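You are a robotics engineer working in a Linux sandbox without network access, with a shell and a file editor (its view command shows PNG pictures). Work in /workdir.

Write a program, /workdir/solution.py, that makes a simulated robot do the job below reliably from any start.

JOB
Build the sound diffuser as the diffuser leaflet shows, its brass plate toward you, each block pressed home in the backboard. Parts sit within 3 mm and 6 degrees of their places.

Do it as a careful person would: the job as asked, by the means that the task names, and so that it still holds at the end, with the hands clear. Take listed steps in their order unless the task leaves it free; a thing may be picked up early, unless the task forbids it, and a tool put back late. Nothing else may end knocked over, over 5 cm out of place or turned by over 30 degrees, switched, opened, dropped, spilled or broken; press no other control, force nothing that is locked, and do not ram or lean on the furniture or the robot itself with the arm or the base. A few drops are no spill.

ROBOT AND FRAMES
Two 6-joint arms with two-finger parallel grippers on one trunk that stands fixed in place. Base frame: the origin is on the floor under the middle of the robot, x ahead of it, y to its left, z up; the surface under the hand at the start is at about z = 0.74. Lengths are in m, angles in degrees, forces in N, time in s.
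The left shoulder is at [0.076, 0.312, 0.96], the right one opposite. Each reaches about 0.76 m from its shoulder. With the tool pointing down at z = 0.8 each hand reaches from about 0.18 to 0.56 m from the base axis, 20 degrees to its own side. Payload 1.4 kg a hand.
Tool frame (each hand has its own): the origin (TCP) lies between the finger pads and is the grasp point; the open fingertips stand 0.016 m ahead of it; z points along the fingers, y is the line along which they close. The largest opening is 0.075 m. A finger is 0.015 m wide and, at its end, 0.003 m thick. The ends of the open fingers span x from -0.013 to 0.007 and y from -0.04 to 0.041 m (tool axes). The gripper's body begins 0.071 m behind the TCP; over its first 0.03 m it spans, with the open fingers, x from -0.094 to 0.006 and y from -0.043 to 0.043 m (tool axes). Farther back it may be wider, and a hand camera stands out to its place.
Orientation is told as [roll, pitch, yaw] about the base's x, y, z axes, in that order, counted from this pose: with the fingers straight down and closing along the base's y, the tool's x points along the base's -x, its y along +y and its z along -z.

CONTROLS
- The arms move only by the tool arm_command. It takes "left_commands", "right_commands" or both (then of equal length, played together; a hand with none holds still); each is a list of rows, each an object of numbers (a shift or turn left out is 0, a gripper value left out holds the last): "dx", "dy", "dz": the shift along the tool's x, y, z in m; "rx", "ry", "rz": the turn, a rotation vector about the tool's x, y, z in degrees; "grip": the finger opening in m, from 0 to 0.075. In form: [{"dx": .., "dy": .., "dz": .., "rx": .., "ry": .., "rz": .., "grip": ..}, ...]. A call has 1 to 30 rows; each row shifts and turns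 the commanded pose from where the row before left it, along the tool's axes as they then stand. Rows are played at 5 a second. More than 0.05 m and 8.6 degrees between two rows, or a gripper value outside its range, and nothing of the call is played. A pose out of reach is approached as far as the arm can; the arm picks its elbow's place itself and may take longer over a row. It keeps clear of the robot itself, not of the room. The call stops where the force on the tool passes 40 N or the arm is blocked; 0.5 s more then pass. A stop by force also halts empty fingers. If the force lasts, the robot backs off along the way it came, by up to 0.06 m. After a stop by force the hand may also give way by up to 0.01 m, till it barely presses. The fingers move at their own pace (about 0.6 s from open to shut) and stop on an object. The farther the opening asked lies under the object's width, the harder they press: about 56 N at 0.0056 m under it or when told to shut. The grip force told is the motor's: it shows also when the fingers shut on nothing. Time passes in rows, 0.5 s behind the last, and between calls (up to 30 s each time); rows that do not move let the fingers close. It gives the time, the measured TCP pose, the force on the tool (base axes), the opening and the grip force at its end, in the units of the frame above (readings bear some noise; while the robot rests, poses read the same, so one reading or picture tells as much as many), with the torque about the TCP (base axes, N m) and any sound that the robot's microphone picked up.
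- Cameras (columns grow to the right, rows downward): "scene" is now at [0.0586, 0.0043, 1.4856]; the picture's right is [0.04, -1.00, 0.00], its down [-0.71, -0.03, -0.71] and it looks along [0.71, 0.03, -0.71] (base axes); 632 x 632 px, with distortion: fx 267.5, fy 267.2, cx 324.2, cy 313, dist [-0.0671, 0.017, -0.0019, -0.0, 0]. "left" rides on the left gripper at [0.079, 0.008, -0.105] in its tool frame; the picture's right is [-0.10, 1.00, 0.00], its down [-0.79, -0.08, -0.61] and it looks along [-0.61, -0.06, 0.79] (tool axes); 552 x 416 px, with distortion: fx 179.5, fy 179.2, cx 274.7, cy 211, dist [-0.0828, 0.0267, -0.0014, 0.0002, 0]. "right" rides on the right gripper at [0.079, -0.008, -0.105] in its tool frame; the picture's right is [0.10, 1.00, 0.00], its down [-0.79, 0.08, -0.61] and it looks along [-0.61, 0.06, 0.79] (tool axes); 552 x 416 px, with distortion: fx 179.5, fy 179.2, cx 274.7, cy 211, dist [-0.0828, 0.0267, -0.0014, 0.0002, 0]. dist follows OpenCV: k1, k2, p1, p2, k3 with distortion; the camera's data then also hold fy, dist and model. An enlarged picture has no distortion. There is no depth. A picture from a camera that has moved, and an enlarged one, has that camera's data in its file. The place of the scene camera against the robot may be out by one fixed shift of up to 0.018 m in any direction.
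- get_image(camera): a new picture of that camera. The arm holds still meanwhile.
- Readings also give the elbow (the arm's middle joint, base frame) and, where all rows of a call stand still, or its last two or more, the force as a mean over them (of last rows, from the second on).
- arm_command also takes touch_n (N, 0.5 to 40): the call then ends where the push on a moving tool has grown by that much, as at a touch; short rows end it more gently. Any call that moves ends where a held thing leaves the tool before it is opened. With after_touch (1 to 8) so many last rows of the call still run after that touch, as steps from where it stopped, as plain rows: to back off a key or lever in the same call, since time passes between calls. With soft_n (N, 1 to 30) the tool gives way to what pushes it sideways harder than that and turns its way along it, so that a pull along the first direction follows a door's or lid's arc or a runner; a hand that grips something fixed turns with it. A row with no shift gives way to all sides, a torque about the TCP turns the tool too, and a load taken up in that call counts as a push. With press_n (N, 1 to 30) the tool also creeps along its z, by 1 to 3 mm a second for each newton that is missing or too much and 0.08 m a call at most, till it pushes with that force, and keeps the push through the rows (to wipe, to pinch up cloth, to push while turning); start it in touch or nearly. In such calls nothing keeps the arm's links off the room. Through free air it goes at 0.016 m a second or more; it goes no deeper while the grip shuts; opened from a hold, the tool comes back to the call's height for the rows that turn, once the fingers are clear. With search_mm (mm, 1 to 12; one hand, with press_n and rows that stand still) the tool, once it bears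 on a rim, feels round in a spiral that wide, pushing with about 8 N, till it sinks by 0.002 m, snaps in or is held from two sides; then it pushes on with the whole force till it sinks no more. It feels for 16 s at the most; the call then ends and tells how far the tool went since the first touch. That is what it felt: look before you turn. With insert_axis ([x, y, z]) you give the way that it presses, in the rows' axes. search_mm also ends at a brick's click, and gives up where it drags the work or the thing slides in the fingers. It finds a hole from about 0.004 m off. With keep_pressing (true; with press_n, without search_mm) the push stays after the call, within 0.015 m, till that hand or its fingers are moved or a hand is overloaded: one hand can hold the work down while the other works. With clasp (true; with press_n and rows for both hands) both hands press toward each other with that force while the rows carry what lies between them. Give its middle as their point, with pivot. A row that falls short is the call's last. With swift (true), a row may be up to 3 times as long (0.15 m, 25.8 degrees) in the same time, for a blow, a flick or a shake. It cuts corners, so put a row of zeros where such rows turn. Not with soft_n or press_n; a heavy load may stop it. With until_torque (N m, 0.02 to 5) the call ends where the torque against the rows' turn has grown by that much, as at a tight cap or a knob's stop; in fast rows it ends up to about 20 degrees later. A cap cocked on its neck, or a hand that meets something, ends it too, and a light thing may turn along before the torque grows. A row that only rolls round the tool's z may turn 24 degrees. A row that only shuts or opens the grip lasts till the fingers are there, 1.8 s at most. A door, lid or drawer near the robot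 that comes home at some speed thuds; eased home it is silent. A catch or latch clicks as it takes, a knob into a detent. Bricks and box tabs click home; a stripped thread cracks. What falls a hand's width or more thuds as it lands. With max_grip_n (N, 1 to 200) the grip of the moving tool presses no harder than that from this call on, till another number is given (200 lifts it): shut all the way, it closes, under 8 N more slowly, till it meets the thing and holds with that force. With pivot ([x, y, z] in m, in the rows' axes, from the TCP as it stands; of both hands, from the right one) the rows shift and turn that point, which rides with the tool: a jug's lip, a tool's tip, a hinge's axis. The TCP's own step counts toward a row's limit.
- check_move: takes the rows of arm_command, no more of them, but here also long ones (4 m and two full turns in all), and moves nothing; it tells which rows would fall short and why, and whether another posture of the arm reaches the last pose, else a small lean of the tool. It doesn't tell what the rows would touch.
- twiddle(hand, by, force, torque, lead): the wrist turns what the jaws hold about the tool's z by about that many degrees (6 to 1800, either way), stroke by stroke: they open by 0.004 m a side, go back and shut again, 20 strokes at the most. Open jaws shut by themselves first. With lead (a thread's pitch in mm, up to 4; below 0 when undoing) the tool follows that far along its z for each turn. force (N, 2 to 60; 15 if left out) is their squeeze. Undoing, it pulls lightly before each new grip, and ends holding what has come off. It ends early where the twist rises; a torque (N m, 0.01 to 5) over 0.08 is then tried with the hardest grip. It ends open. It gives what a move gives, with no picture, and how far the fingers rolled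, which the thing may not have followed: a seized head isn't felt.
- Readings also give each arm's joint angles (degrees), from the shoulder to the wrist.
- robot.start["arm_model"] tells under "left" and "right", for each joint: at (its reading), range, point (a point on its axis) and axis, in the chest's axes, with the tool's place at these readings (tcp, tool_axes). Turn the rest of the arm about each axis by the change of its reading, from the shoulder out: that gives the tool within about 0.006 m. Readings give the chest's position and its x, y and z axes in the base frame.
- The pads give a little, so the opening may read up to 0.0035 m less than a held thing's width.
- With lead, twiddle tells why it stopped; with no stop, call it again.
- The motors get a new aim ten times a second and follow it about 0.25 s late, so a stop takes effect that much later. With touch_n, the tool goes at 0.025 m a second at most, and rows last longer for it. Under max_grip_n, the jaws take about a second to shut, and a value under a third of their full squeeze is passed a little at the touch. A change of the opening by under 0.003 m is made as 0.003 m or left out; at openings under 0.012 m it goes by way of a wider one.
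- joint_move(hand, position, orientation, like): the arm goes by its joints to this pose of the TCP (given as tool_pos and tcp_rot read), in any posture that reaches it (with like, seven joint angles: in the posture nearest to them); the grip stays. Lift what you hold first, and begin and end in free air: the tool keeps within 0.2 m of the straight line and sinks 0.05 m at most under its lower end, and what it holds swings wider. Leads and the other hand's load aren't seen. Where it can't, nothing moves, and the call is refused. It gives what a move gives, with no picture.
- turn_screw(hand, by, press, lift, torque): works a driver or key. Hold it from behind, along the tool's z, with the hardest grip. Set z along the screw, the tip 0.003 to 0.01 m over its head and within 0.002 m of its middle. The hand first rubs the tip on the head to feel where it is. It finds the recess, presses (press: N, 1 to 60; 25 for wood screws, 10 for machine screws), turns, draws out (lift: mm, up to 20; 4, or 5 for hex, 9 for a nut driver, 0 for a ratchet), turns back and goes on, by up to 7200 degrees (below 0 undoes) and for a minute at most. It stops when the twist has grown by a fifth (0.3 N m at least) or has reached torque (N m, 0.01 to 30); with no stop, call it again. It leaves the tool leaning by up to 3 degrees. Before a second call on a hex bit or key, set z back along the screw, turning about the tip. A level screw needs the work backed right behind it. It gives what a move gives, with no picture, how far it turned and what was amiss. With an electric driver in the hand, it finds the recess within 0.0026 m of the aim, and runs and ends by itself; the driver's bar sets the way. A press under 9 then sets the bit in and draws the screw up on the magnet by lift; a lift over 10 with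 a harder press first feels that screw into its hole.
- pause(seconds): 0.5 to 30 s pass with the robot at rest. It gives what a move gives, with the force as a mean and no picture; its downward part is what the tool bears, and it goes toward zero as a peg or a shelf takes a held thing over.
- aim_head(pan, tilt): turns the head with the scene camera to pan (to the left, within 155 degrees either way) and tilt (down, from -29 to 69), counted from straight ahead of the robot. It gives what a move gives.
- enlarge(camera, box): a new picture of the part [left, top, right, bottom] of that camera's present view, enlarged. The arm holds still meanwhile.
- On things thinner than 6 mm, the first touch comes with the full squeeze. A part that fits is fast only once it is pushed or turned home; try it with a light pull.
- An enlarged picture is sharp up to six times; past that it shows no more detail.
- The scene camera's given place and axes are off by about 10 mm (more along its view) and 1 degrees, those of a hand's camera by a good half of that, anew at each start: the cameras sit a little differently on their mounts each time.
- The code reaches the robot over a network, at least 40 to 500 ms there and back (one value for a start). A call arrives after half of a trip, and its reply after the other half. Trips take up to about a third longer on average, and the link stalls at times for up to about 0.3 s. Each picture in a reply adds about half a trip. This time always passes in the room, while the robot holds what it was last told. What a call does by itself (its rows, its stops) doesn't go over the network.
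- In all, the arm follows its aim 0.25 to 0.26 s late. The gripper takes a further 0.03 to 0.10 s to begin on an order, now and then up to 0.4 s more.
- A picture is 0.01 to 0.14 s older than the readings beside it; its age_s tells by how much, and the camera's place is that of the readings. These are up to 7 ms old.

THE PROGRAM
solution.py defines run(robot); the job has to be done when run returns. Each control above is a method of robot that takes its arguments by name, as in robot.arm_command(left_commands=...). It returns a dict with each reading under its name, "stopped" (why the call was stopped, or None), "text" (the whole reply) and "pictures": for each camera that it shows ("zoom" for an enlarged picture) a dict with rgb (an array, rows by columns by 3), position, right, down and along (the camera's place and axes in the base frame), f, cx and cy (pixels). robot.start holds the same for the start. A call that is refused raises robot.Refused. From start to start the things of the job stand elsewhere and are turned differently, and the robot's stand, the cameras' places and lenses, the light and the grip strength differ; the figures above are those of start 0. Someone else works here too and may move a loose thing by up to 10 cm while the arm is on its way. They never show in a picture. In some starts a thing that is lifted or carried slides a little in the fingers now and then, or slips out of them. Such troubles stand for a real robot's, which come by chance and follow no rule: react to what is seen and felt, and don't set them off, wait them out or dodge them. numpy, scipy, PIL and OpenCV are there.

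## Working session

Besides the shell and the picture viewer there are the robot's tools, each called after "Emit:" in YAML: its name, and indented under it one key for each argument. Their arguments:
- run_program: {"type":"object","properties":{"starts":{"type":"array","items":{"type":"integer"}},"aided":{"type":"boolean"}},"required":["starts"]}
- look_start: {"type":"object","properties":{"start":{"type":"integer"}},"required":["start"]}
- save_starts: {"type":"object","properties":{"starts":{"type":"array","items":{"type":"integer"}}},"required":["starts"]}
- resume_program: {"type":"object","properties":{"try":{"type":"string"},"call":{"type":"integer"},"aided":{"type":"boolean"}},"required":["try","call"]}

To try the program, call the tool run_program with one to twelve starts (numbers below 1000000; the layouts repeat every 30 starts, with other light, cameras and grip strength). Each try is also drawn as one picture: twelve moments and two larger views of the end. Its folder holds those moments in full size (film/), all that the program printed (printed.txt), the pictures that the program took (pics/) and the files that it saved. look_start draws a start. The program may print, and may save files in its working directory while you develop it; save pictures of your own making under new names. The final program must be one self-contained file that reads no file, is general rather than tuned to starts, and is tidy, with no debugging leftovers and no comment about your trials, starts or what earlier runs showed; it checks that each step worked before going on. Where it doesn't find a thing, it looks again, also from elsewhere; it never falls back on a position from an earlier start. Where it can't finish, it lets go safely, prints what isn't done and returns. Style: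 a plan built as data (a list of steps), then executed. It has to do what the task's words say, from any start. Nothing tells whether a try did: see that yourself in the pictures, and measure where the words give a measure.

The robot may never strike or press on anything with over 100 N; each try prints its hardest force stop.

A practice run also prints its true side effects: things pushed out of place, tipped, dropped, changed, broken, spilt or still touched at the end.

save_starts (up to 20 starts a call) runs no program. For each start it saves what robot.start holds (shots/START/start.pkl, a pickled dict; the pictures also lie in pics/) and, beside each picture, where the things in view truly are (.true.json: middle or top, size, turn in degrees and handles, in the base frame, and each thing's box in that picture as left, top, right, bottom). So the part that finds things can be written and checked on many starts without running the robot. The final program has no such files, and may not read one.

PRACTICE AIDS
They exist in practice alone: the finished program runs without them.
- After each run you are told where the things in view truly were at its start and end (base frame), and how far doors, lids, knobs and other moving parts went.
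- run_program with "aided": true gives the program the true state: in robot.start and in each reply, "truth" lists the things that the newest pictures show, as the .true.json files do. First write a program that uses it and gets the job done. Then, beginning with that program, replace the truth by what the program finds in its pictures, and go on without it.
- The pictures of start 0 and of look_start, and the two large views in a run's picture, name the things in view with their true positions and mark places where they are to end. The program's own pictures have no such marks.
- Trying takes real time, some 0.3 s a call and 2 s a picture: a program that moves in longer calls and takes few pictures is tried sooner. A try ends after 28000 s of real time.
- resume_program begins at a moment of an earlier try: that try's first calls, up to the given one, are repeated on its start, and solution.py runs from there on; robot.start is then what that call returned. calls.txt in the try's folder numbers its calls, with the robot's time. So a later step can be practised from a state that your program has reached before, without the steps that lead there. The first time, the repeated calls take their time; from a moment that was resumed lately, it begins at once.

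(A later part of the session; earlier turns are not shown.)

```bash
cd /workdir/dev; cat p1_base.py p2_fit.py
```

```text
"""Builds the sound diffuser that the leaflet shows.

The head camera reads the leaflet's plan view and finds the backboard and the blocks. From these a list of steps
is made and then worked through. Each hand is steered by its own camera: the edges of the known solids are fitted
to its pictures, which tells where the fingers and the held block truly are against the block or the socket.
"""
import copy
import functools
import itertools
from collections import Counter
from dataclasses import dataclass, replace

import cv2
import numpy as np
from scipy.optimize import linear_sum_assignment
from scipy.spatial import ConvexHull
from scipy.spatial.transform import Rotation

cv2.setNumThreads(1)

# The kit. Lengths in m. The kinds are listed in the order of the leaflet's steps.
HEIGHTS = {"short": 0.025, "medium": 0.050, "tall": 0.075, "extra tall": 0.100}
SIDE = 0.040
WEIGHT_PER_HEIGHT = 9.5
TENON, TENON_SIDE = 0.012, 0.028
SOCKET = 0.0290
BEVEL = 0.0003
PITCH = 0.042
ROWS, COLUMNS = 3, 5
BOARD = np.array([0.154, 0.238, 0.021])
PLATE = (-0.0762, -0.0668, 0.035)
TRAY = np.array([0.274, 0.762, 0.010])
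RIM = 0.009
FLOOR_Z = 0.750
TABLE_Z = 0.740
OVER_ALL = FLOOR_Z + TENON + max(HEIGHTS.values()) + 0.035

X, Y, Z = np.eye(3)
FINGERS_DOWN = np.diag([-1.0, 1.0, -1.0])


class Trouble(Exception):
    """A step did not work out; the message says how."""


# ---------------------------------------------------------------- geometry

def turn(vector):
    return Rotation.from_rotvec(vector).as_matrix()


def turn_vector(matrix):
    return Rotation.from_matrix(matrix).as_rotvec()


def unit(vector):
    return vector / np.linalg.norm(vector)


@dataclass
class Pose:
    R: np.ndarray
    p: np.ndarray

    def __matmul__(self, other):
        return Pose(self.R @ other.R, self.R @ other.p + self.p)

    def inverse(self):
        return Pose(self.R.T, -self.R.T @ self.p)

    def apply(self, points):
        return np.asarray(points) @ self.R.T + self.p

    def shifted(self, shift):
        return Pose(self.R, self.p + shift)

    def nudged(self, twist):
        """Shifted by twist[:3] and turned about its own origin by twist[3:], both in the outer axes."""
        return Pose(turn(twist[3:]) @ self.R, self.p + twist[:3])

    def twist_to(self, other):
        return np.r_[other.p - self.p, turn_vector(other.R @ self.R.T)]

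    @property
    def yaw(self):
        return float(np.arctan2(-self.R[0, 1], self.R[1, 1]))


IDENTITY = Pose(np.eye(3), np.zeros(3))


def upright(x, y, z, yaw):
    return Pose(turn(yaw * Z), np.array([x, y, z], float))


def is_flat(R):
    """Whether a box with these axes has a face level."""
    return np.abs(R[..., 2, :]).max(axis=-1) > 0.9995


def box_corners(low, high):
    return np.array(list(itertools.product(*zip(low, high))), float)


def hull_planes(points):
    """Rows [n, d] such that n . x + d <= 0 inside the convex hull of the points."""
    return np.unique(np.round(ConvexHull(points).equations, 7), axis=0)


def placed_planes(planes, pose):
    normals = planes[:, :3] @ pose.R.T
    return np.c_[normals, planes[:, 3] - normals @ pose.p]


def box_edges(low, high):
    """Each edge as its two ends, the normals of its two faces and the way to its darker side (if known)."""
    edges = []
    for axis in range(3):
        u, v = (axis + 1) % 3, (axis + 2) % 3
        for su, sv in itertools.product((-1, 1), repeat=2):
            a, b = np.array(low, float), np.array(high, float)
            a[u] = b[u] = high[u] if su > 0 else low[u]
            a[v] = b[v] = high[v] if sv > 0 else low[v]
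            edges.append([a, b, su * np.eye(3)[u], sv * np.eye(3)[v], np.zeros(3)])
    return edges


def cell_offset(cell):
    """Rows count from the back and columns from the left, as in the leaflet's view from above."""
    row, column = cell
    return np.array([((ROWS - 1) / 2 - row) * PITCH, ((COLUMNS - 1) / 2 - column) * PITCH, 0.0])


def block_extent(kind):
    """The low and high corners of a block's body as its bevelled edges show."""
    return np.array([[-SIDE / 2, -SIDE / 2, 0], [SIDE / 2, SIDE / 2, HEIGHTS[kind]]]) + [[BEVEL], [-BEVEL]]


@dataclass
class Box:
    pose: Pose
    low: np.ndarray
    high: np.ndarray

    def planes(self):
        return placed_planes(np.r_[np.c_[np.eye(3), -self.high], np.c_[-np.eye(3), self.low]], self.pose)

    def distance(self, points):
        """How far each point is from the box; negative inside it."""
        local = (points - self.pose.p) @ self.pose.R
        beyond = np.maximum(self.low - local, local - self.high)
        return np.linalg.norm(np.maximum(beyond, 0), axis=-1) + np.minimum(beyond.max(axis=-1), 0)

    def corners(self):
        return self.pose.apply(box_corners(self.low, self.high))


class Block:
    """A block. Its pose is that of its shoulder's middle, where the tenon begins; z runs up the block."""

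    def __init__(self, kind, pose):
        self.kind, self.pose, self.height = kind, pose, HEIGHTS[kind]
        self.name = f"{kind} block"
        self.doubted = self.examined = self.put_down = self.faint = False

    def boxes(self):
        half = TENON_SIDE / 2
        return [Box(self.pose, *block_extent(self.kind)),
                Box(self.pose, np.array([-half, -half, -TENON]), np.array([half, half, 0]))]

    def visible_edges(self):
        return np.concatenate([box_edges(box.low, box.high) for box in self.boxes()[:1 if self.standing else 2]])

    def corners(self):
        return np.vstack([box.corners() for box in self.boxes()])

    def turned_over(self):
        """The same body with the tenon at its other end."""
        return Block(self.kind, self.pose @ Pose(turn(np.pi * X), self.height * Z))

    @property
    def middle(self):
        return self.pose.apply(self.height / 2 * Z)

    @property
    def standing(self):
        return self.pose.R[2, 2] > 0.99


class Board:
    """The backboard and the blocks seated in it. Its pose is that of its top's middle; the plate is toward -x."""

    def __init__(self, pose, cells):
        self.pose, self.cells, self.seated = pose, list(cells), {}
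        self.name, self.doubted = "backboard", False
        self.low, self.high = BOARD * [-0.5, -0.5, -1], BOARD * [0.5, 0.5, 0]

    def seat(self, cell):
        return self.pose @ Pose(np.eye(3), cell_offset(cell))

    def blocks(self):
        return [Block(kind, self.seat(cell)) for cell, kind in self.seated.items()]

    def bears(self, block):
        """Whether some part of the block is over the backboard."""
        points = self.pose.inverse().apply(block_points(block))
        return np.all(np.abs(points[:, :2]) < self.high[:2], axis=1).any()

    def boxes(self):
        return [Box(self.pose, self.low, self.high)] + [block.boxes()[0] for block in self.blocks()]

    def visible_edges(self):
        edges = box_edges(self.low, self.high)
        near, far, half = PLATE
        for x, darker in ((near, -X), (far, X)):
            edges.append([np.array([x, -half, 0]), np.array([x, half, 0]), Z, Z, darker])
        for side in (-1, 1):
            edges.append([np.array([near, side * half, 0]), np.array([far, side * half, 0]), Z, Z, side * Y])
        for cell in self.cells:
            middle = cell_offset(cell)
            if cell in self.seated:
                edges += box_edges(*(middle + block_extent(self.seated[cell])))
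                continue
            for out, along in ((X, Y), (-X, Y), (Y, X), (-Y, X)):
                rim = middle + out * SOCKET / 2
                edges.append([rim - along * SOCKET / 2, rim + along * SOCKET / 2, -out, -out, -Z - out])
        return np.array(edges)


class Tray:
    """The tray with a rim at either end. Its pose is that of its floor's middle."""

    def __init__(self, pose):
        self.pose = pose

    def boxes(self):
        x, y, z = TRAY * [0.5, 0.5, 1]
        return [Box(self.pose, np.array(low), np.array(high)) for low, high in (
            ([-x, -y, -z], [x, y, 0]), ([-x, y, -z], [x, y + RIM, RIM]), ([-x, -y - RIM, -z], [x, -y, RIM]))]

    def visible_edges(self):
        return np.concatenate([box_edges(box.low, box.high) for box in self.boxes()])


# ---------------------------------------------------------------- fitting solids to pictures

def sample(image, pixels):
    """The image's values at the pixels, an array of shape (n, m, 2)."""
    pixels = np.asarray(pixels, np.float32)
    return cv2.remap(image, pixels[..., 0], pixels[..., 1], cv2.INTER_LINEAR, borderMode=cv2.BORDER_CONSTANT)


def camera_pose(picture):
    axes = np.c_[picture["right"], picture["down"], picture["along"]]
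    return Pose(Rotation.from_matrix(axes).as_matrix(), np.array(picture["position"], float))


class View:
    """An enlarged (undistorted) picture. The camera rides on the rig, whose pose a fit may correct."""

    def __init__(self, picture, rig, mount, spacing=9.0):
        self.rgb = np.asarray(picture["rgb"], np.float32)
        self.f, self.centre = picture["f"], np.array([picture["cx"], picture["cy"]])
        self.size = np.array(self.rgb.shape[1::-1])
        self.rig, self.mount, self.spacing = rig, mount, spacing
        smooth = cv2.GaussianBlur(self.rgb, (0, 0), 1.0)
        level = 8 * (cv2.GaussianBlur(self.rgb.mean(axis=2), (0, 0), 6.0) + 20)[..., None]
        self.gx = cv2.Sobel(smooth, cv2.CV_32F, 1, 0) / level
        self.gy = cv2.Sobel(smooth, cv2.CV_32F, 0, 1) / level
        self.maps = {}

    @property
    def camera(self):
        return self.rig @ self.mount

    def project(self, points, camera=None):
        camera = camera or self.camera
        local = (points - camera.p) @ camera.R
        return self.centre + self.f * local[..., :2] / np.maximum(local[..., 2:], 1e-3)

    def ground_point(self, pixels, heights):
        """Where the lines of sight through the pixels come down to the heights."""
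        rays = (pixels - self.centre) / self.f @ self.camera.R.T[:2] + self.camera.R[:, 2]
        return self.camera.p + rays * ((heights - self.camera.p[2]) / np.minimum(rays[..., 2], -0.01))[..., None]

    def holds(self, pixels, margin=3):
        return np.all((pixels > margin) & (pixels < self.size - 1 - margin), axis=-1)

    def colours(self, points):
        return sample(self.rgb, self.project(points).reshape(-1, points.shape[-2], 2)).reshape(points.shape)

    def edge_maps(self, blur):
        """How strongly edges of each of eight directions stand out near each pixel."""
        if blur not in self.maps:
            layers = []
            for angle in np.arange(8) * np.pi / 8:
                across = cv2.GaussianBlur(self.gx * np.float32(np.cos(angle)) + self.gy * np.float32(np.sin(angle)),
                                          (0, 0), 1.0)
                along = self.gy * np.float32(np.cos(angle)) - self.gx * np.float32(np.sin(angle))
                power = np.linalg.norm(across, axis=2) - 1.5 * np.linalg.norm(along, axis=2)
                layers.append(cv2.GaussianBlur(edge_strength(power), (0, 0), blur))
            self.maps[blur] = np.array(layers)
        return self.maps[blur]

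    def edge_support(self, pixels, normals, blur):
        """Mean edge strength under each set of model pixels."""
        bins = np.round(np.arctan2(normals[..., 1], normals[..., 0]) * 8 / np.pi).astype(int) % 8
        spots = np.clip(np.round(pixels), 0, self.size - 1).astype(int)
        return (self.edge_maps(blur)[bins, spots[..., 1], spots[..., 0]] * self.holds(pixels, 0)).mean(axis=-1)


def edge_strength(gradient):
    square = np.maximum(gradient, 0) ** 2
    return square / (square + 0.045 ** 2)


def hidden(eye, points, solids):
    """Which points lie behind or inside any of the convex solids, seen from the eye."""
    rays = points - eye
    reach = 1 - 0.0015 / np.linalg.norm(rays, axis=1)
    result = np.zeros(len(points), bool)
    for planes in solids:
        rate = rays @ planes[:, :3].T
        cross = -(planes[:, :3] @ eye + planes[:, 3]) / np.where(np.abs(rate) < 1e-9, 1e-9, rate)
        enter = np.where(rate < -1e-9, cross, 0).max(axis=1)
        leave = np.where(rate >= -1e-9, cross, np.inf).min(axis=1)
        result |= (enter < leave - 1e-4) & (enter < reach)
    return result


def edge_points(view, body, solids):
    """Points on the body's edges that the camera sees: rows of (point, direction, darker side), in its own axes."""
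    edges = body.visible_edges()
    camera = view.camera
    sight = body.pose.inverse().apply(camera.p) - (edges[:, 0] + edges[:, 1]) / 2
    sight /= np.linalg.norm(sight, axis=1, keepdims=True)
    facing = np.maximum((sight * edges[:, 2]).sum(axis=1), (sight * edges[:, 3]).sum(axis=1))
    edges = edges[facing > 0.04]
    ends = view.project(body.pose.apply(edges[:, :2]))
    counts = np.clip(np.linalg.norm(ends[:, 1] - ends[:, 0], axis=1) / view.spacing, 1, 40).astype(int)
    edges = np.repeat(edges, counts, axis=0)
    share = np.concatenate([(np.arange(n) + 0.75) / (n + 0.5) for n in counts] + [[]])[:, None]
    span = edges[:, 1] - edges[:, 0]
    points = np.stack([edges[:, 0] + share * span, span / np.linalg.norm(span, axis=1, keepdims=True),
                       edges[:, 4]], axis=1)
    world = body.pose.apply(points[:, 0])
    keep = view.holds(view.project(world)) & ((world - camera.p) @ camera.R[:, 2] > 0.02)
    return points[keep][~hidden(camera.p, world[keep], solids)]


def projected_edges(view, pose, points):
    """World points, pixels, unit normals in the picture, and the sign of the brightness step along each normal."""
    world = pose.apply(points[:, 0])
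    pixels = view.project(world)
    along = view.project(world + 1e-4 * points[:, 1] @ pose.R.T) - pixels
    normals = along[:, ::-1] * [-1, 1] / (np.linalg.norm(along, axis=1, keepdims=True) + 1e-12)
    darker = view.project(world + 1e-4 * points[:, 2] @ pose.R.T) - pixels
    return world, pixels, normals, -np.sign(np.round((darker * normals).sum(axis=1), 6))


def find_edges(view, pixels, normals, signs, width):
    """For each model pixel: how far along its normal the picture's edge lies, and how sure that is (0 to 1)."""
    reach = int(2.5 * width) + 2
    steps = np.arange(-reach, reach + 1.0)
    gradient = 0
    for aside in (-3, 0, 3):
        spots = (pixels + aside * normals[:, ::-1] * [1, -1])[:, None] + steps[:, None] * normals[:, None]
        gradient = gradient + (sample(view.gx, spots) * normals[:, :1, None]
                               + sample(view.gy, spots) * normals[:, 1:, None]) / 3
    power = np.linalg.norm(gradient, axis=2) * (gradient.sum(axis=2) * signs[:, None] >= 0)
    before, here, after = power[:, :-2], power[:, 1:-1], power[:, 2:]
    offsets = steps[1:-1] + np.clip(0.5 * (after - before) / np.maximum(2 * here - before - after, 1e-9), -1, 1)
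    weights = ((here > before) & (here >= after)) * edge_strength(here) * np.exp(-0.5 * (offsets / width) ** 2)
    sharpened = weights ** 2
    return (sharpened * offsets).sum(axis=1) / (sharpened.sum(axis=1) + 1e-12), weights.max(axis=1)


def spread(shift, lift, lean, yaw):
    """Prior spreads of a twist: sideways and upward (m), leaning and about the vertical (degrees)."""
    return np.diag(np.r_[shift, shift, lift, np.radians([lean, lean, yaw])])


FIXED = np.zeros((6, 6))


def fit(view, rig_freedom, movers, solids, widths):
    """Moves the rig and the bodies so that their edges fall on those of the picture.

    movers lists (body, freedom). A freedom is a matrix whose columns are the twists of one standard deviation;
    solids() gives all that hides edges. Returns for each body the count of points seen and their support (0 to 1).
    """
    count = 6 * (1 + len(movers))
    state = np.zeros(count)
    rig, starts = view.rig, [body.pose for body, _ in movers]
    for index, width in enumerate(widths):
        if index % 3 == 0:
            hiding = solids()
            points = [edge_points(view, body, hiding) for body, _ in movers]
            owner = np.repeat(np.arange(len(movers)), [len(some) for some in points])
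        if len(owner) == 0:
            return [(0, 0.0)] * len(movers)
        parts = [projected_edges(view, body.pose, some) for (body, _), some in zip(movers, points)]
        world, pixels, normals, signs = (np.concatenate(column) for column in zip(*parts))
        offsets, weights = find_edges(view, pixels, normals, signs, width)
        camera = view.camera
        depth = (world - camera.p) @ camera.R[:, 2]
        slope = np.c_[view.f * normals, -((pixels - view.centre) * normals).sum(axis=1)] / depth[:, None]
        slope = slope @ camera.R.T
        jacobian = np.zeros((len(owner), count))
        jacobian[:, :6] = -np.c_[slope, np.cross(world - view.rig.p, slope)] @ rig_freedom
        for k, (body, freedom) in enumerate(movers):
            own = owner == k
            jacobian[own, 6 * k + 6:6 * k + 12] = np.c_[slope[own], np.cross(world[own] - body.pose.p,
                                                                               slope[own])] @ freedom
        weighted = jacobian.T * weights / max(width, 1.5) ** 2
        state += np.linalg.solve(weighted @ jacobian + np.eye(count), weighted @ offsets - state)
        view.rig = rig.nudged(rig_freedom @ state[:6])
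        for k, (body, freedom) in enumerate(movers):
            body.pose = starts[k].nudged(freedom @ state[6 * k + 6:6 * k + 12])
    return [(int((owner == k).sum()), float(weights[owner == k].sum() / max((owner == k).sum(), 1)))
            for k in range(len(movers))]


def narrowing(width):
    """Search widths (pixels) from the given one down to the finest."""
    return [w for w in (14, 12, 10, 8, 8, 6, 6, 4, 4, 3, 3, 2, 2, 2, 1.5, 1.5, 1.5) if w <= width]


def solids_of(bodies):
    return [box.planes() for body in bodies for box in body.boxes()]


def support_of(results):
    """The support of all the points of a fit together."""
    return sum(count * support for count, support in results) / max(sum(count for count, _ in results), 1)


def grid(reach, step):
    """Level shifts as far as the reach along x and along y."""
    x, y = (np.arange(-int(far / step), int(far / step) + 1) * step for far in np.broadcast_to(reach, 2))
    return np.stack(np.broadcast_arrays(x[:, None], y, 0.0), axis=-1).reshape(-1, 3)


def shift_support(view, body, solids, shifts, blur):
    """How well the picture's edges agree with the body's for each of the shifts."""
    points = edge_points(view, body, solids_of([body]) + solids)
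    if len(points) == 0:
        return np.zeros(len(shifts))
    world, _, normals, _ = projected_edges(view, body.pose, points[::len(points) // 110 + 1])
    return np.concatenate([view.edge_support(view.project(world + some[:, None]), normals, blur)
                           for some in np.array_split(shifts, len(shifts) // 2000 + 1)])


def pose_search(view, body, solids, poses, shifts, blur=2.0):
    """Tries the body in each pose with each shift, and leaves it where the picture's edges agree best."""
    supports = []
    for body.pose in poses:
        supports.append(shift_support(view, body, solids, shifts, blur))
    pose, shift = np.unravel_index(np.argmax(supports), np.shape(supports))
    body.pose = poses[pose].shifted(shifts[shift])
```

```bash
cd /workdir/dev; cat p3_hand_vision.py p4_survey.py
```

```text
# ---------------------------------------------------------------- the gripper as its own camera sees it

def gripper_parts(gap):
    """The fingers and the body in the tool's axes, each as sections (z, low x, low y, high x, high y) along z."""
    inner = gap / 2 - 0.001
    finger = np.array([[0.017, -0.010, inner, 0.007, inner + 0.005], [-0.044, -0.080, inner, 0.008, inner + 0.02],
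                       [-0.052, -0.096, inner, 0.008, inner + 0.023], [-0.072, -0.096, inner, 0.008, inner + 0.027]])
    body = np.array([[-0.07, -0.095, -0.044, 0.008, 0.044], [-0.2, -0.095, -0.044, 0.008, 0.044]])
    return [finger, finger[:, [0, 1, 4, 3, 2]] * [1, 1, -1, 1, -1], body]


def gripper_solids(tool, gap):
    hulls = [np.vstack([box_corners([x0, y0, z], [x1, y1, z]) for z, x0, y0, x1, y1 in part])
             for part in gripper_parts(gap)]
    return [placed_planes(hull_planes(hull), tool) for hull in hulls]


def fingertip(gap, side):
    """The corner of the fingertip that stands highest in the hand's picture."""
    return np.array([0.005, side * (gap / 2 + 0.0016), 0.015])


def mount_from_fingertips(view, gap):
    """The camera's true place on the tool, from where the open fingertips show against the bare table."""
    mount = view.mount
    grey = cv2.GaussianBlur(view.rgb.max(axis=2), (0, 0), 1.0)
    tips = np.array([fingertip(gap, side) for side in (-1, 1)])
    seen, reach = [], int(0.12 * view.f)
    for u, v in view.project(tips, mount).astype(int):
        left, top = max(u - reach, 0), max(v - reach, 0)
        window = grey[top:v + reach, left:u + reach]
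        finger, table = np.percentile(window, 3), np.median(window[:5])
        dark = (window < 0.65 * finger + 0.35 * table).astype(np.uint8)
        dark = cv2.morphologyEx(dark, cv2.MORPH_OPEN, np.ones((9, 3)))
        count, labels, stats, _ = cv2.connectedComponentsWithStats(dark)
        if count < 2 or table < finger + 40:
            return None
        rows, columns = np.nonzero(labels == 1 + stats[1:, cv2.CC_STAT_AREA].argmax())
        if rows.min() == 0 or np.ptp(columns[rows <= rows.min() + 5]) > 0.035 * view.f:
            return None
        seen.append([left + columns[rows <= rows.min() + 5].mean(), top + rows.min()])
    freedom, state = spread(0.008, 0.008, 0.6, 0.6), np.zeros(6)

    def miss(at):
        return (view.project(tips, mount.nudged(freedom @ at)) - seen).ravel()

    for _ in range(5):
        slope = np.array([(miss(state + 1e-3 * e) - miss(state)) / 1e-3 for e in np.eye(6)]).T
        state -= np.linalg.solve(slope.T @ slope + np.eye(6), slope.T @ miss(state) + state)
    return mount.nudged(freedom @ state) if np.abs(state).max() < 4 else None


def swing_search(view, bodies, solids, reach, rolls):
    """The likeliest few rig poses among those that turn the camera by up to reach degrees and roll it."""
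    parts = [projected_edges(view, body.pose, edge_points(view, body, solids)) for body in bodies]
    world, _, normals, _ = (np.concatenate(column) for column in zip(*parts))
    if len(world) < 10:
        return [view.rig]
    every = len(world) // 220 + 1
    camera, step = view.camera, 3.0 / view.f
    rays = (world[::every] - camera.p) @ camera.R
    line = np.arange(-int(np.radians(reach) / step), int(np.radians(reach) / step) + 1) * step
    swings = np.array([(a, b, np.radians(c)) for c in rolls for a in line for b in line])
    support = []
    for some in np.array_split(swings, len(rolls)):
        local = rays @ turn(some)
        support.append(view.edge_support(view.centre + view.f * local[..., :2] / local[..., 2:], normals[::every], 2.5))
    support, rigs = np.concatenate(support), []
    for _ in range(3):
        best = swings[support.argmax()]
        rigs.append(Pose(camera.R @ turn(best), camera.p) @ view.mount.inverse())
        support[np.linalg.norm((swings - best)[:, :2], axis=1) < 3.5 * step] = -1
    return rigs


def look_nearby(view, block, solids):
    """Moves the block to where the picture shows it, if that is close by; gives the count of points and their support."""
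    start = block.pose
    pose_search(view, block, solids(), [start.nudged(np.radians([0, 0, 0, 0, 0, yaw])) for yaw in range(-12, 13, 4)],
                grid(0.0091, 0.0015))
    (count, support), = fit(view, FIXED, [(block, spread(0.002, 0, 0, 3))], solids, narrowing(4))
    if count < 10 or support < 0.55:
        block.pose, support = start, 0.0
    return count, support


def slip_freedom(tool, block, slide, swing):
    """How a held block may lie otherwise than thought: it can slide between the pads and swing about their axis."""
    turns = tool.R * np.radians([0.7, swing, 0.7])
    return np.block([[tool.R * [slide, 0.001, slide], np.cross(turns.T, block.pose.p - tool.p).T],
                     [np.zeros((3, 3)), turns]])


def locate_held(view, held, solids):
    """Where the picture shows the block in the hand (in the tool's axes), and how well its edges agree there.

    Edges behind the block can feign a swing, so the more a pose differs from the known one, the better it must fit.
    """
    tool, results = view.rig, []
    unmoved, slid, swung = (Block(held.kind, tool @ held.pose) for _ in range(3))
    swings = [tool @ Pose(turn(np.radians(swing) * Y), np.zeros(3)) @ held.pose for swing in range(-28, 29, 4)]
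    pose_search(view, swung, solids, swings, grid(0.0141, 0.002) @ tool.R.T[[0, 2, 1]], blur=2.5)
    for block, slide, swing, width, bonus in ((unmoved, 0.001, 0.4, 3, 0.16), (slid, 0.003, 0.4, 10, 0.12),
                                              (swung, 0.003, 3, 4, 0)):
        (_, support), = fit(view, FIXED, [(block, slip_freedom(tool, block, slide, swing))],
                            lambda: solids + solids_of([block]), narrowing(width))
        results.append((support + bonus, support, block))
    _, support, block = max(results, key=lambda result: result[0])
    return tool.inverse() @ block.pose, support


# ---------------------------------------------------------------- finding the things

# How many times brighter than the backboard's top each wood is in red, green and blue: facing up, facing sideways.
WOOD = {"short": ((3.1, 3.1, 2.2), (1.56, 1.32, 0.78)), "medium": ((2.25, 0.89, 0.81), (1.24, 0.37, 0.23)),
        "tall": ((2.5, 1.85, 1.02), (1.35, 0.85, 0.28)), "extra tall": ((1.09, 0.63, 0.58), (0.62, 0.33, 0.19))}
WOOD_SPREAD = ((0.22, 0.16, 0.24), (0.55, 0.28, 0.40))
# The tones that the leaflet's plan view prints for each kind, and for no block, against their mean.
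INK = {"short": (0.62, -0.31, 0.08), "medium": (-0.29, 0.57, -0.22), "tall": (0.16, -0.03, 0.38),
       "extra tall": (-0.55, 0.01, -0.26), None: (-0.59, -0.39, -0.40)}
ALL_CELLS = list(itertools.product(range(ROWS), range(COLUMNS)))
# The ways in which a block's body can stand, lean or lie, about 15 degrees apart.
ATTITUDES = np.array([Rotation.from_euler("ZYZ", [heading, tilt, roll], degrees=True).as_matrix()
                      for tilt, step in ((0, 360), (15, 45), (30, 30), (45, 20), (60, 18), (75, 15), (90, 10))
                      for heading in range(0, 360 if tilt < 90 else 180, step) for roll in range(0, 90, 15)])
UPRIGHT = ATTITUDES[:6]
# The ratings from which a find counts as a block, and from which it is worth a closer look.
SURE, FAINT = 0.5, 0.35


def tone(rgb):
    """Brightness, red over green and green over blue, as logarithms."""
    return np.log(np.minimum(rgb, 255) + 4.0) @ np.array([[1 / 3, 1, 0], [1 / 3, -1, 1], [1 / 3, 0, -1]])


def board_colour(view, board, solids):
    """The colour of the backboard's top, from the bare strips round and between the sockets."""
    points = board.pose.apply([[x, y, 0] for x in np.array([-1.5, -0.5, 0.5, 1.62]) * PITCH
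                               for y in np.linspace(-0.112, 0.112, 17)])
    seen = view.holds(view.project(points)) & ~hidden(view.camera.p, points, solids)
    return np.median(view.colours(points[seen][None])[0], axis=0) if seen.any() else None


def wood_match(colours, kind, sideways, reference):
    """How well colours agree with a face of that kind of block (0 to 1); gloss can throw them far off."""
    miss = (tone(colours) - tone(reference * WOOD[kind][sideways])) / WOOD_SPREAD[sideways]
    return 1 / (1 + np.sum(miss ** 2, axis=-1) ** 1.5 / 12)


def colour_support(view, block, solids, reference):
    """How well the parts of the block's faces that show have the block's colour."""
    low, high = block_extent(block.kind)
    shares = np.array(list(itertools.product((0.2, 0.5, 0.8), repeat=3)))
    points, sideways = [], []
    for axis, end in itertools.product(range(3), (0, 1)):
        face = shares[shares[:, axis] == 0.5]
        face[:, axis] = end
        face, normal = block.pose.apply(low + face * (high - low)), block.pose.R[:, axis] * (2 * end - 1)
        sight = view.camera.p - face.mean(axis=0)
        if normal @ sight > 0.2 * np.linalg.norm(sight):
            points.append(face)
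            sideways += [normal[2] < 0.6] * len(face)
    points, sideways = np.concatenate(points), np.array(sideways)
    seen = view.holds(view.project(points)) & ~hidden(view.camera.p, points, solids)
    colours = view.colours(points[None])[0]
    match = np.where(sideways, *(wood_match(colours, block.kind, side, reference) for side in (1, 0)))
    return match[seen].sum() / max(seen.sum(), 1)


def edge_agreement(view, block, solids):
    """For each point on the block's edges that should show, how clearly the picture has an edge there."""
    points = edge_points(view, block, solids + solids_of([block]))
    return find_edges(view, *projected_edges(view, block.pose, points)[1:], 1.5)[1] if len(points) else np.zeros(0)


def without_edges(view, bodies, solids):
    """The view with the edges of these bodies wiped out."""
    keep = np.ones(view.rgb.shape[:2], np.float32)
    for body in bodies:
        _, pixels, normals, _ = projected_edges(view, body.pose, edge_points(view, body, solids))
        along = 0.8 * view.spacing * normals[:, ::-1] * [1, -1]
        cv2.polylines(keep, np.stack([pixels - along, pixels + along], axis=1).round().astype(np.int32), False, 0, 4)
    rest, keep = copy.copy(view), cv2.GaussianBlur(keep, (0, 0), 1.0)[..., None]
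    rest.gx, rest.gy, rest.maps = view.gx * keep, view.gy * keep, {}
    return rest


def overlaps(block, boxes):
    inner = block.pose.apply(box_corners(*(block_extent(block.kind) + [[0.008], [-0.008]])))
    inner = np.vstack([inner, (inner + block.middle) / 2])
    return any(box.distance(inner).min() < 0 for box in boxes)


class Search:
    """Looks in one picture for blocks among the bodies that are known."""

    def __init__(self, view, known, hiding, reference):
        self.view, self.reference = view, reference
        self.solids = solids_of(known) + hiding
        self.rest = without_edges(view, known, self.solids)
        self.relief = Relief([box for body in known if not isinstance(body, Block) for box in body.boxes()], 0)

    def template_support(self, kind, attitudes, spots, maps, colour):
        """How well a block in each attitude fits with its middle at each of the spots, which lie close together."""
        view, (width, height) = self.view, self.view.size
        low, high = block_extent(kind) - HEIGHTS[kind] / 2 * Z
        edges = np.repeat(box_edges(low, high), 4, axis=0)
        spans = edges[:, 1] - edges[:, 0]
        points, spans, one_face, other_face, inner = (vectors @ attitudes.transpose(0, 2, 1) for vectors in (
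            edges[:, 0] + np.tile([0.15, 0.38, 0.62, 0.85], 12)[:, None] * spans, spans, edges[:, 2], edges[:, 3],
            box_corners(low / 2, high / 2)))
        pixel = spots.mean(axis=0)
        ground = min(self.relief.under(view.ground_point(pixel, FLOOR_Z + 0.03)), FLOOR_Z + BOARD[2])
        rise = np.abs(attitudes[:, 2]) @ high + TENON * (attitudes[:, 2, 2] > 0.95)
        middles = view.ground_point(pixel, ground + rise)[:, None]
        pixels, sight = view.project(middles + points), view.camera.p - middles - points
        along = view.project(middles + points + 0.01 * spans) - pixels
        weights = np.linalg.norm(along, axis=-1) ** 0.5 * (np.maximum((sight * one_face).sum(axis=-1),
                                                                      (sight * other_face).sum(axis=-1)) > 0)
        layers = np.round(np.arctan2(along[..., 0], -along[..., 1]) * 8 / np.pi).astype(int) % 8 * width * height

        def under(image, places, offset=0):
            steps = offset + np.round(places - pixel).astype(int) @ [1, width]
            return image.take((spots @ [1, width])[:, None, None] + steps, mode="clip")

        edge = np.einsum("sap,ap->sa", under(maps, pixels, layers), np.float32(weights / weights.sum(axis=1)[:, None]))
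        return edge * (0.5 + 0.5 * under(colour, view.project(middles + inner)).mean(axis=-1))

    def proposals(self, kind, attitudes, within, count):
        """The likeliest pixels and attitudes for a block of the kind, among the places that pass the test."""
        view = self.view
        side = view.f * SIDE / np.linalg.norm(view.ground_point(view.size / 2, FLOOR_Z + SIDE) - view.camera.p)
        stride, maps = max(int(side / 11), 2), self.rest.edge_maps(round(max(side / 16, 1.5), 1))
        colour = np.float32(np.maximum(*(wood_match(view.rgb, kind, face, self.reference) for face in (0, 1))))
        promise = (cv2.blur(cv2.dilate(maps.max(axis=0), np.ones((2 * stride,) * 2)), (int(1.5 * side),) * 2)
                   * cv2.blur(0.4 + colour, (int(side / 2),) * 2))
        spots = np.argwhere(promise[::stride, ::stride] > 0.06)[:, ::-1] * stride
        spots = spots[within(view.ground_point(spots, FLOOR_Z + 0.03))]
        spots = spots[np.argsort(-promise[spots[:, 1], spots[:, 0]])[:3_000_000 // len(attitudes)]]
        tiles = spots // int(2 * side) @ [1, 1000]
        scores, flat = np.zeros((len(spots), len(attitudes))), is_flat(attitudes)
        for tile in set(tiles):
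            scores[tiles == tile] = self.template_support(kind, attitudes, spots[tiles == tile], maps, colour)
        scores *= np.where(flat, 1.15, 1)
        for _ in range(count if len(spots) else 0):
            spot, way = np.unravel_index(scores.argmax(), scores.shape)
            yield spots[spot], attitudes[way]
            apart = np.linalg.norm(spots - spots[spot], axis=1) / side
            alike = np.abs(attitudes.transpose(0, 2, 1) @ attitudes[way])[:, ::2].max(axis=2).min(axis=1) > 0.93
            alike &= np.abs(attitudes[:, :, 2] @ attitudes[way][:, 2]) > 0.93
            scores[np.ix_(apart < 0.4, alike & (flat <= flat[way]))] = 0
            scores[apart < 1] *= 0.93

    def rested(self, block, level):
        """Slides the block along the line of sight till it rests at the level; tells if something bears it there."""
        sight = block.middle - self.view.camera.p
        block.pose = block.pose.shifted(sight * (level - block.corners()[:, 2].min()) / sight[2])
        feet = block.corners()[block.corners()[:, 2] < level + 0.006]
        feet = np.vstack([feet + share * (block.middle - feet) for share in (0, 0.2, 0.6)])
        return np.any(np.abs(self.relief.under(feet) - level) < 0.003)

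    def fitted(self, block):
        freedom = spread(0.005, 0, 0, 8) if is_flat(block.pose.R) else spread(0.005, 0.004, 8, 8)
        fit(self.view, FIXED, [(block, freedom)], lambda: self.solids + solids_of([block]), narrowing(4))
        return block

    def likelier(self, ends):
        """Of one body with its tenon at either end, the one that the picture shows."""
        return max(ends, key=lambda end: np.sum(edge_agreement(self.view, end, self.solids) - 0.4))

    def near(self, block):
        """A block like this one, close by and either way round, that fits the picture best."""
        ends = [Block(block.kind, block.pose), block.turned_over()]
        for end in ends:
            pose = end.pose.shifted((block.corners()[:, 2].min() - end.corners()[:, 2].min()) * Z)
            pose_search(self.view, end, self.solids, [pose], grid(0.0121, 0.0015))
            self.fitted(end)
        return self.likelier(ends)

    def candidates(self, kind, attitudes, within, count):
        """The proposals fitted to the picture, each on all that could bear it and with its tenon at the likelier end."""
        view = self.view
        for pixel, attitude in self.proposals(kind, attitudes, within, count):
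            beneath = view.ground_point(pixel, np.arange(FLOOR_Z, OVER_ALL, 0.01))[:, None] + grid(0.031, 0.03)
            for level in np.unique(self.relief.under(beneath)):
                block = Block(kind, Pose(attitude, view.ground_point(pixel, level) - attitude[:, 2] * HEIGHTS[kind] / 2))
                ends = [self.fitted(end) for end in (block, block.turned_over()) if self.rested(end, level)]
                if ends:
                    yield self.likelier(ends)

    def rating(self, block, others=()):
        """How sure it is (0 to 1) that the picture shows this block, where the other blocks may hide parts of it."""
        solids = self.solids + solids_of(others)
        edges = edge_agreement(self.view, block, solids) + edge_agreement(self.rest, block, solids)
        side = self.view.f * SIDE / np.linalg.norm(block.middle - self.view.camera.p) / self.view.spacing
        colour = colour_support(self.view, block, solids, self.reference)
        return edges.sum() / 2 / (len(edges) + 1.5 * side) * (2 + colour) / 3 * (1.1 if is_flat(block.pose.R) else 1)


def best_blocks(candidates, wanted, obstacles, least):
    """Takes the surest of the candidates, each a block and the search that found it, up to the wanted counts.

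    Longer blocks go first where it is close, since the end of one can pass for a shorter block.
    """
    searches = {block: search for block, search in candidates if not overlaps(block, obstacles)}
    ratings = {block: search.rating(block) for block, search in searches.items()}
    found = []
    while ratings and max(ratings.values()) > least:
        best = max(ratings, key=lambda block: (ratings[block] > least) * (ratings[block] + 1.2 * block.height))
        found.append(best)
        enough = sum(block.kind == best.kind for block in found) == wanted[best.kind]
        for block in list(ratings):
            near = np.linalg.norm(block.middle - best.middle) < 0.15
            if enough and block.kind == best.kind or near and overlaps(block, best.boxes()):
                del ratings[block]
            elif near:
                ratings[block] = searches[block].rating(block, found)
    return found


def quadrilaterals(rgb):
    """The corners of dark four-sided patches on a bright ground, clockwise from the upper left."""
    blue = cv2.GaussianBlur(rgb[..., 2], (0, 0), 0.7)
    paper = cv2.dilate(blue, np.ones((25, 25)))
    for share in (0.5, 0.6, 0.7):
        for contour in cv2.findContours((blue < share * paper).astype(np.uint8), cv2.RETR_LIST,
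                                        cv2.CHAIN_APPROX_SIMPLE)[0]:
            area = cv2.contourArea(contour)
            if area > 500 and cv2.contourArea(contour, oriented=True) < 0:
                points = contour[:, 0].astype(np.float32)
                corners = points[(points @ np.array([[-1, 1, 1, -1], [-1, -1, 1, 1]])).argmax(axis=0)]
                if 0.9 < cv2.contourArea(corners) / area < 1.1:
                    yield corners


def read_plan_view(view):
    """The leaflet's view from above: its kinds by cell and its corners in the picture, or None."""
    x, y = BOARD[:2] / 2
    frame = np.float32([[x, y], [x, -y], [-x, -y], [-x, y]])
    spots = np.array([cell_offset(cell) + grid(0.0091, 0.009) for cell in ALL_CELLS])[..., :2]
    best, least = None, 12.0
    for corners in quadrilaterals(view.rgb):
        tones = tone(sample(view.rgb, cv2.perspectiveTransform(spots, cv2.getPerspectiveTransform(frame, corners))))
        miss = tones[:, :, None] - tones.mean(axis=(0, 1)) - np.array(list(INK.values()))
        for _ in range(3):
            cost = np.sum((miss / [0.2, 0.12, 0.15]) ** 2, axis=-1).mean(axis=1)
            miss = miss - miss[np.arange(len(cost)), :, cost.argmin(axis=1)].mean(axis=(0, 1))
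        kinds = [list(INK)[k] for k in cost.argmin(axis=1)]
        if set(kinds) >= set(HEIGHTS) and cost.min(axis=1).max() < least:
            best = {cell: kind for cell, kind in zip(ALL_CELLS, kinds) if kind}, corners
            least = cost.min(axis=1).max()
    return best


class Head:
    """The head camera. It takes enlarged pictures of parts of the table and keeps what its place was off by."""

    def __init__(self, link):
        self.link, self.error, self.whole, self.read = link, np.zeros(6), None, None

    def aim(self, pan, tilt):
        self.link.call("aim_head", pan=pan, tilt=tilt)
        picture = self.link.call("get_image", camera="scene")["pictures"]["scene"]
        self.whole = View(picture, camera_pose(picture), IDENTITY)

    def view(self, middle, reach):
        pixel = self.whole.project(np.array(middle, float))
        half = min(self.whole.f * reach / np.linalg.norm(middle - self.whole.camera.p), self.whole.size.min() / 2 - 1)
        pixel = np.clip(pixel, half, self.whole.size - half)
        picture = self.link.picture("scene", np.r_[pixel - half, pixel + half].astype(int).tolist())
        self.read = camera_pose(picture)
        return View(picture, self.read.nudged(self.error), IDENTITY, spacing=4.5)

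    def note_sighting(self, view):
        self.error = self.read.twist_to(view.rig)
```

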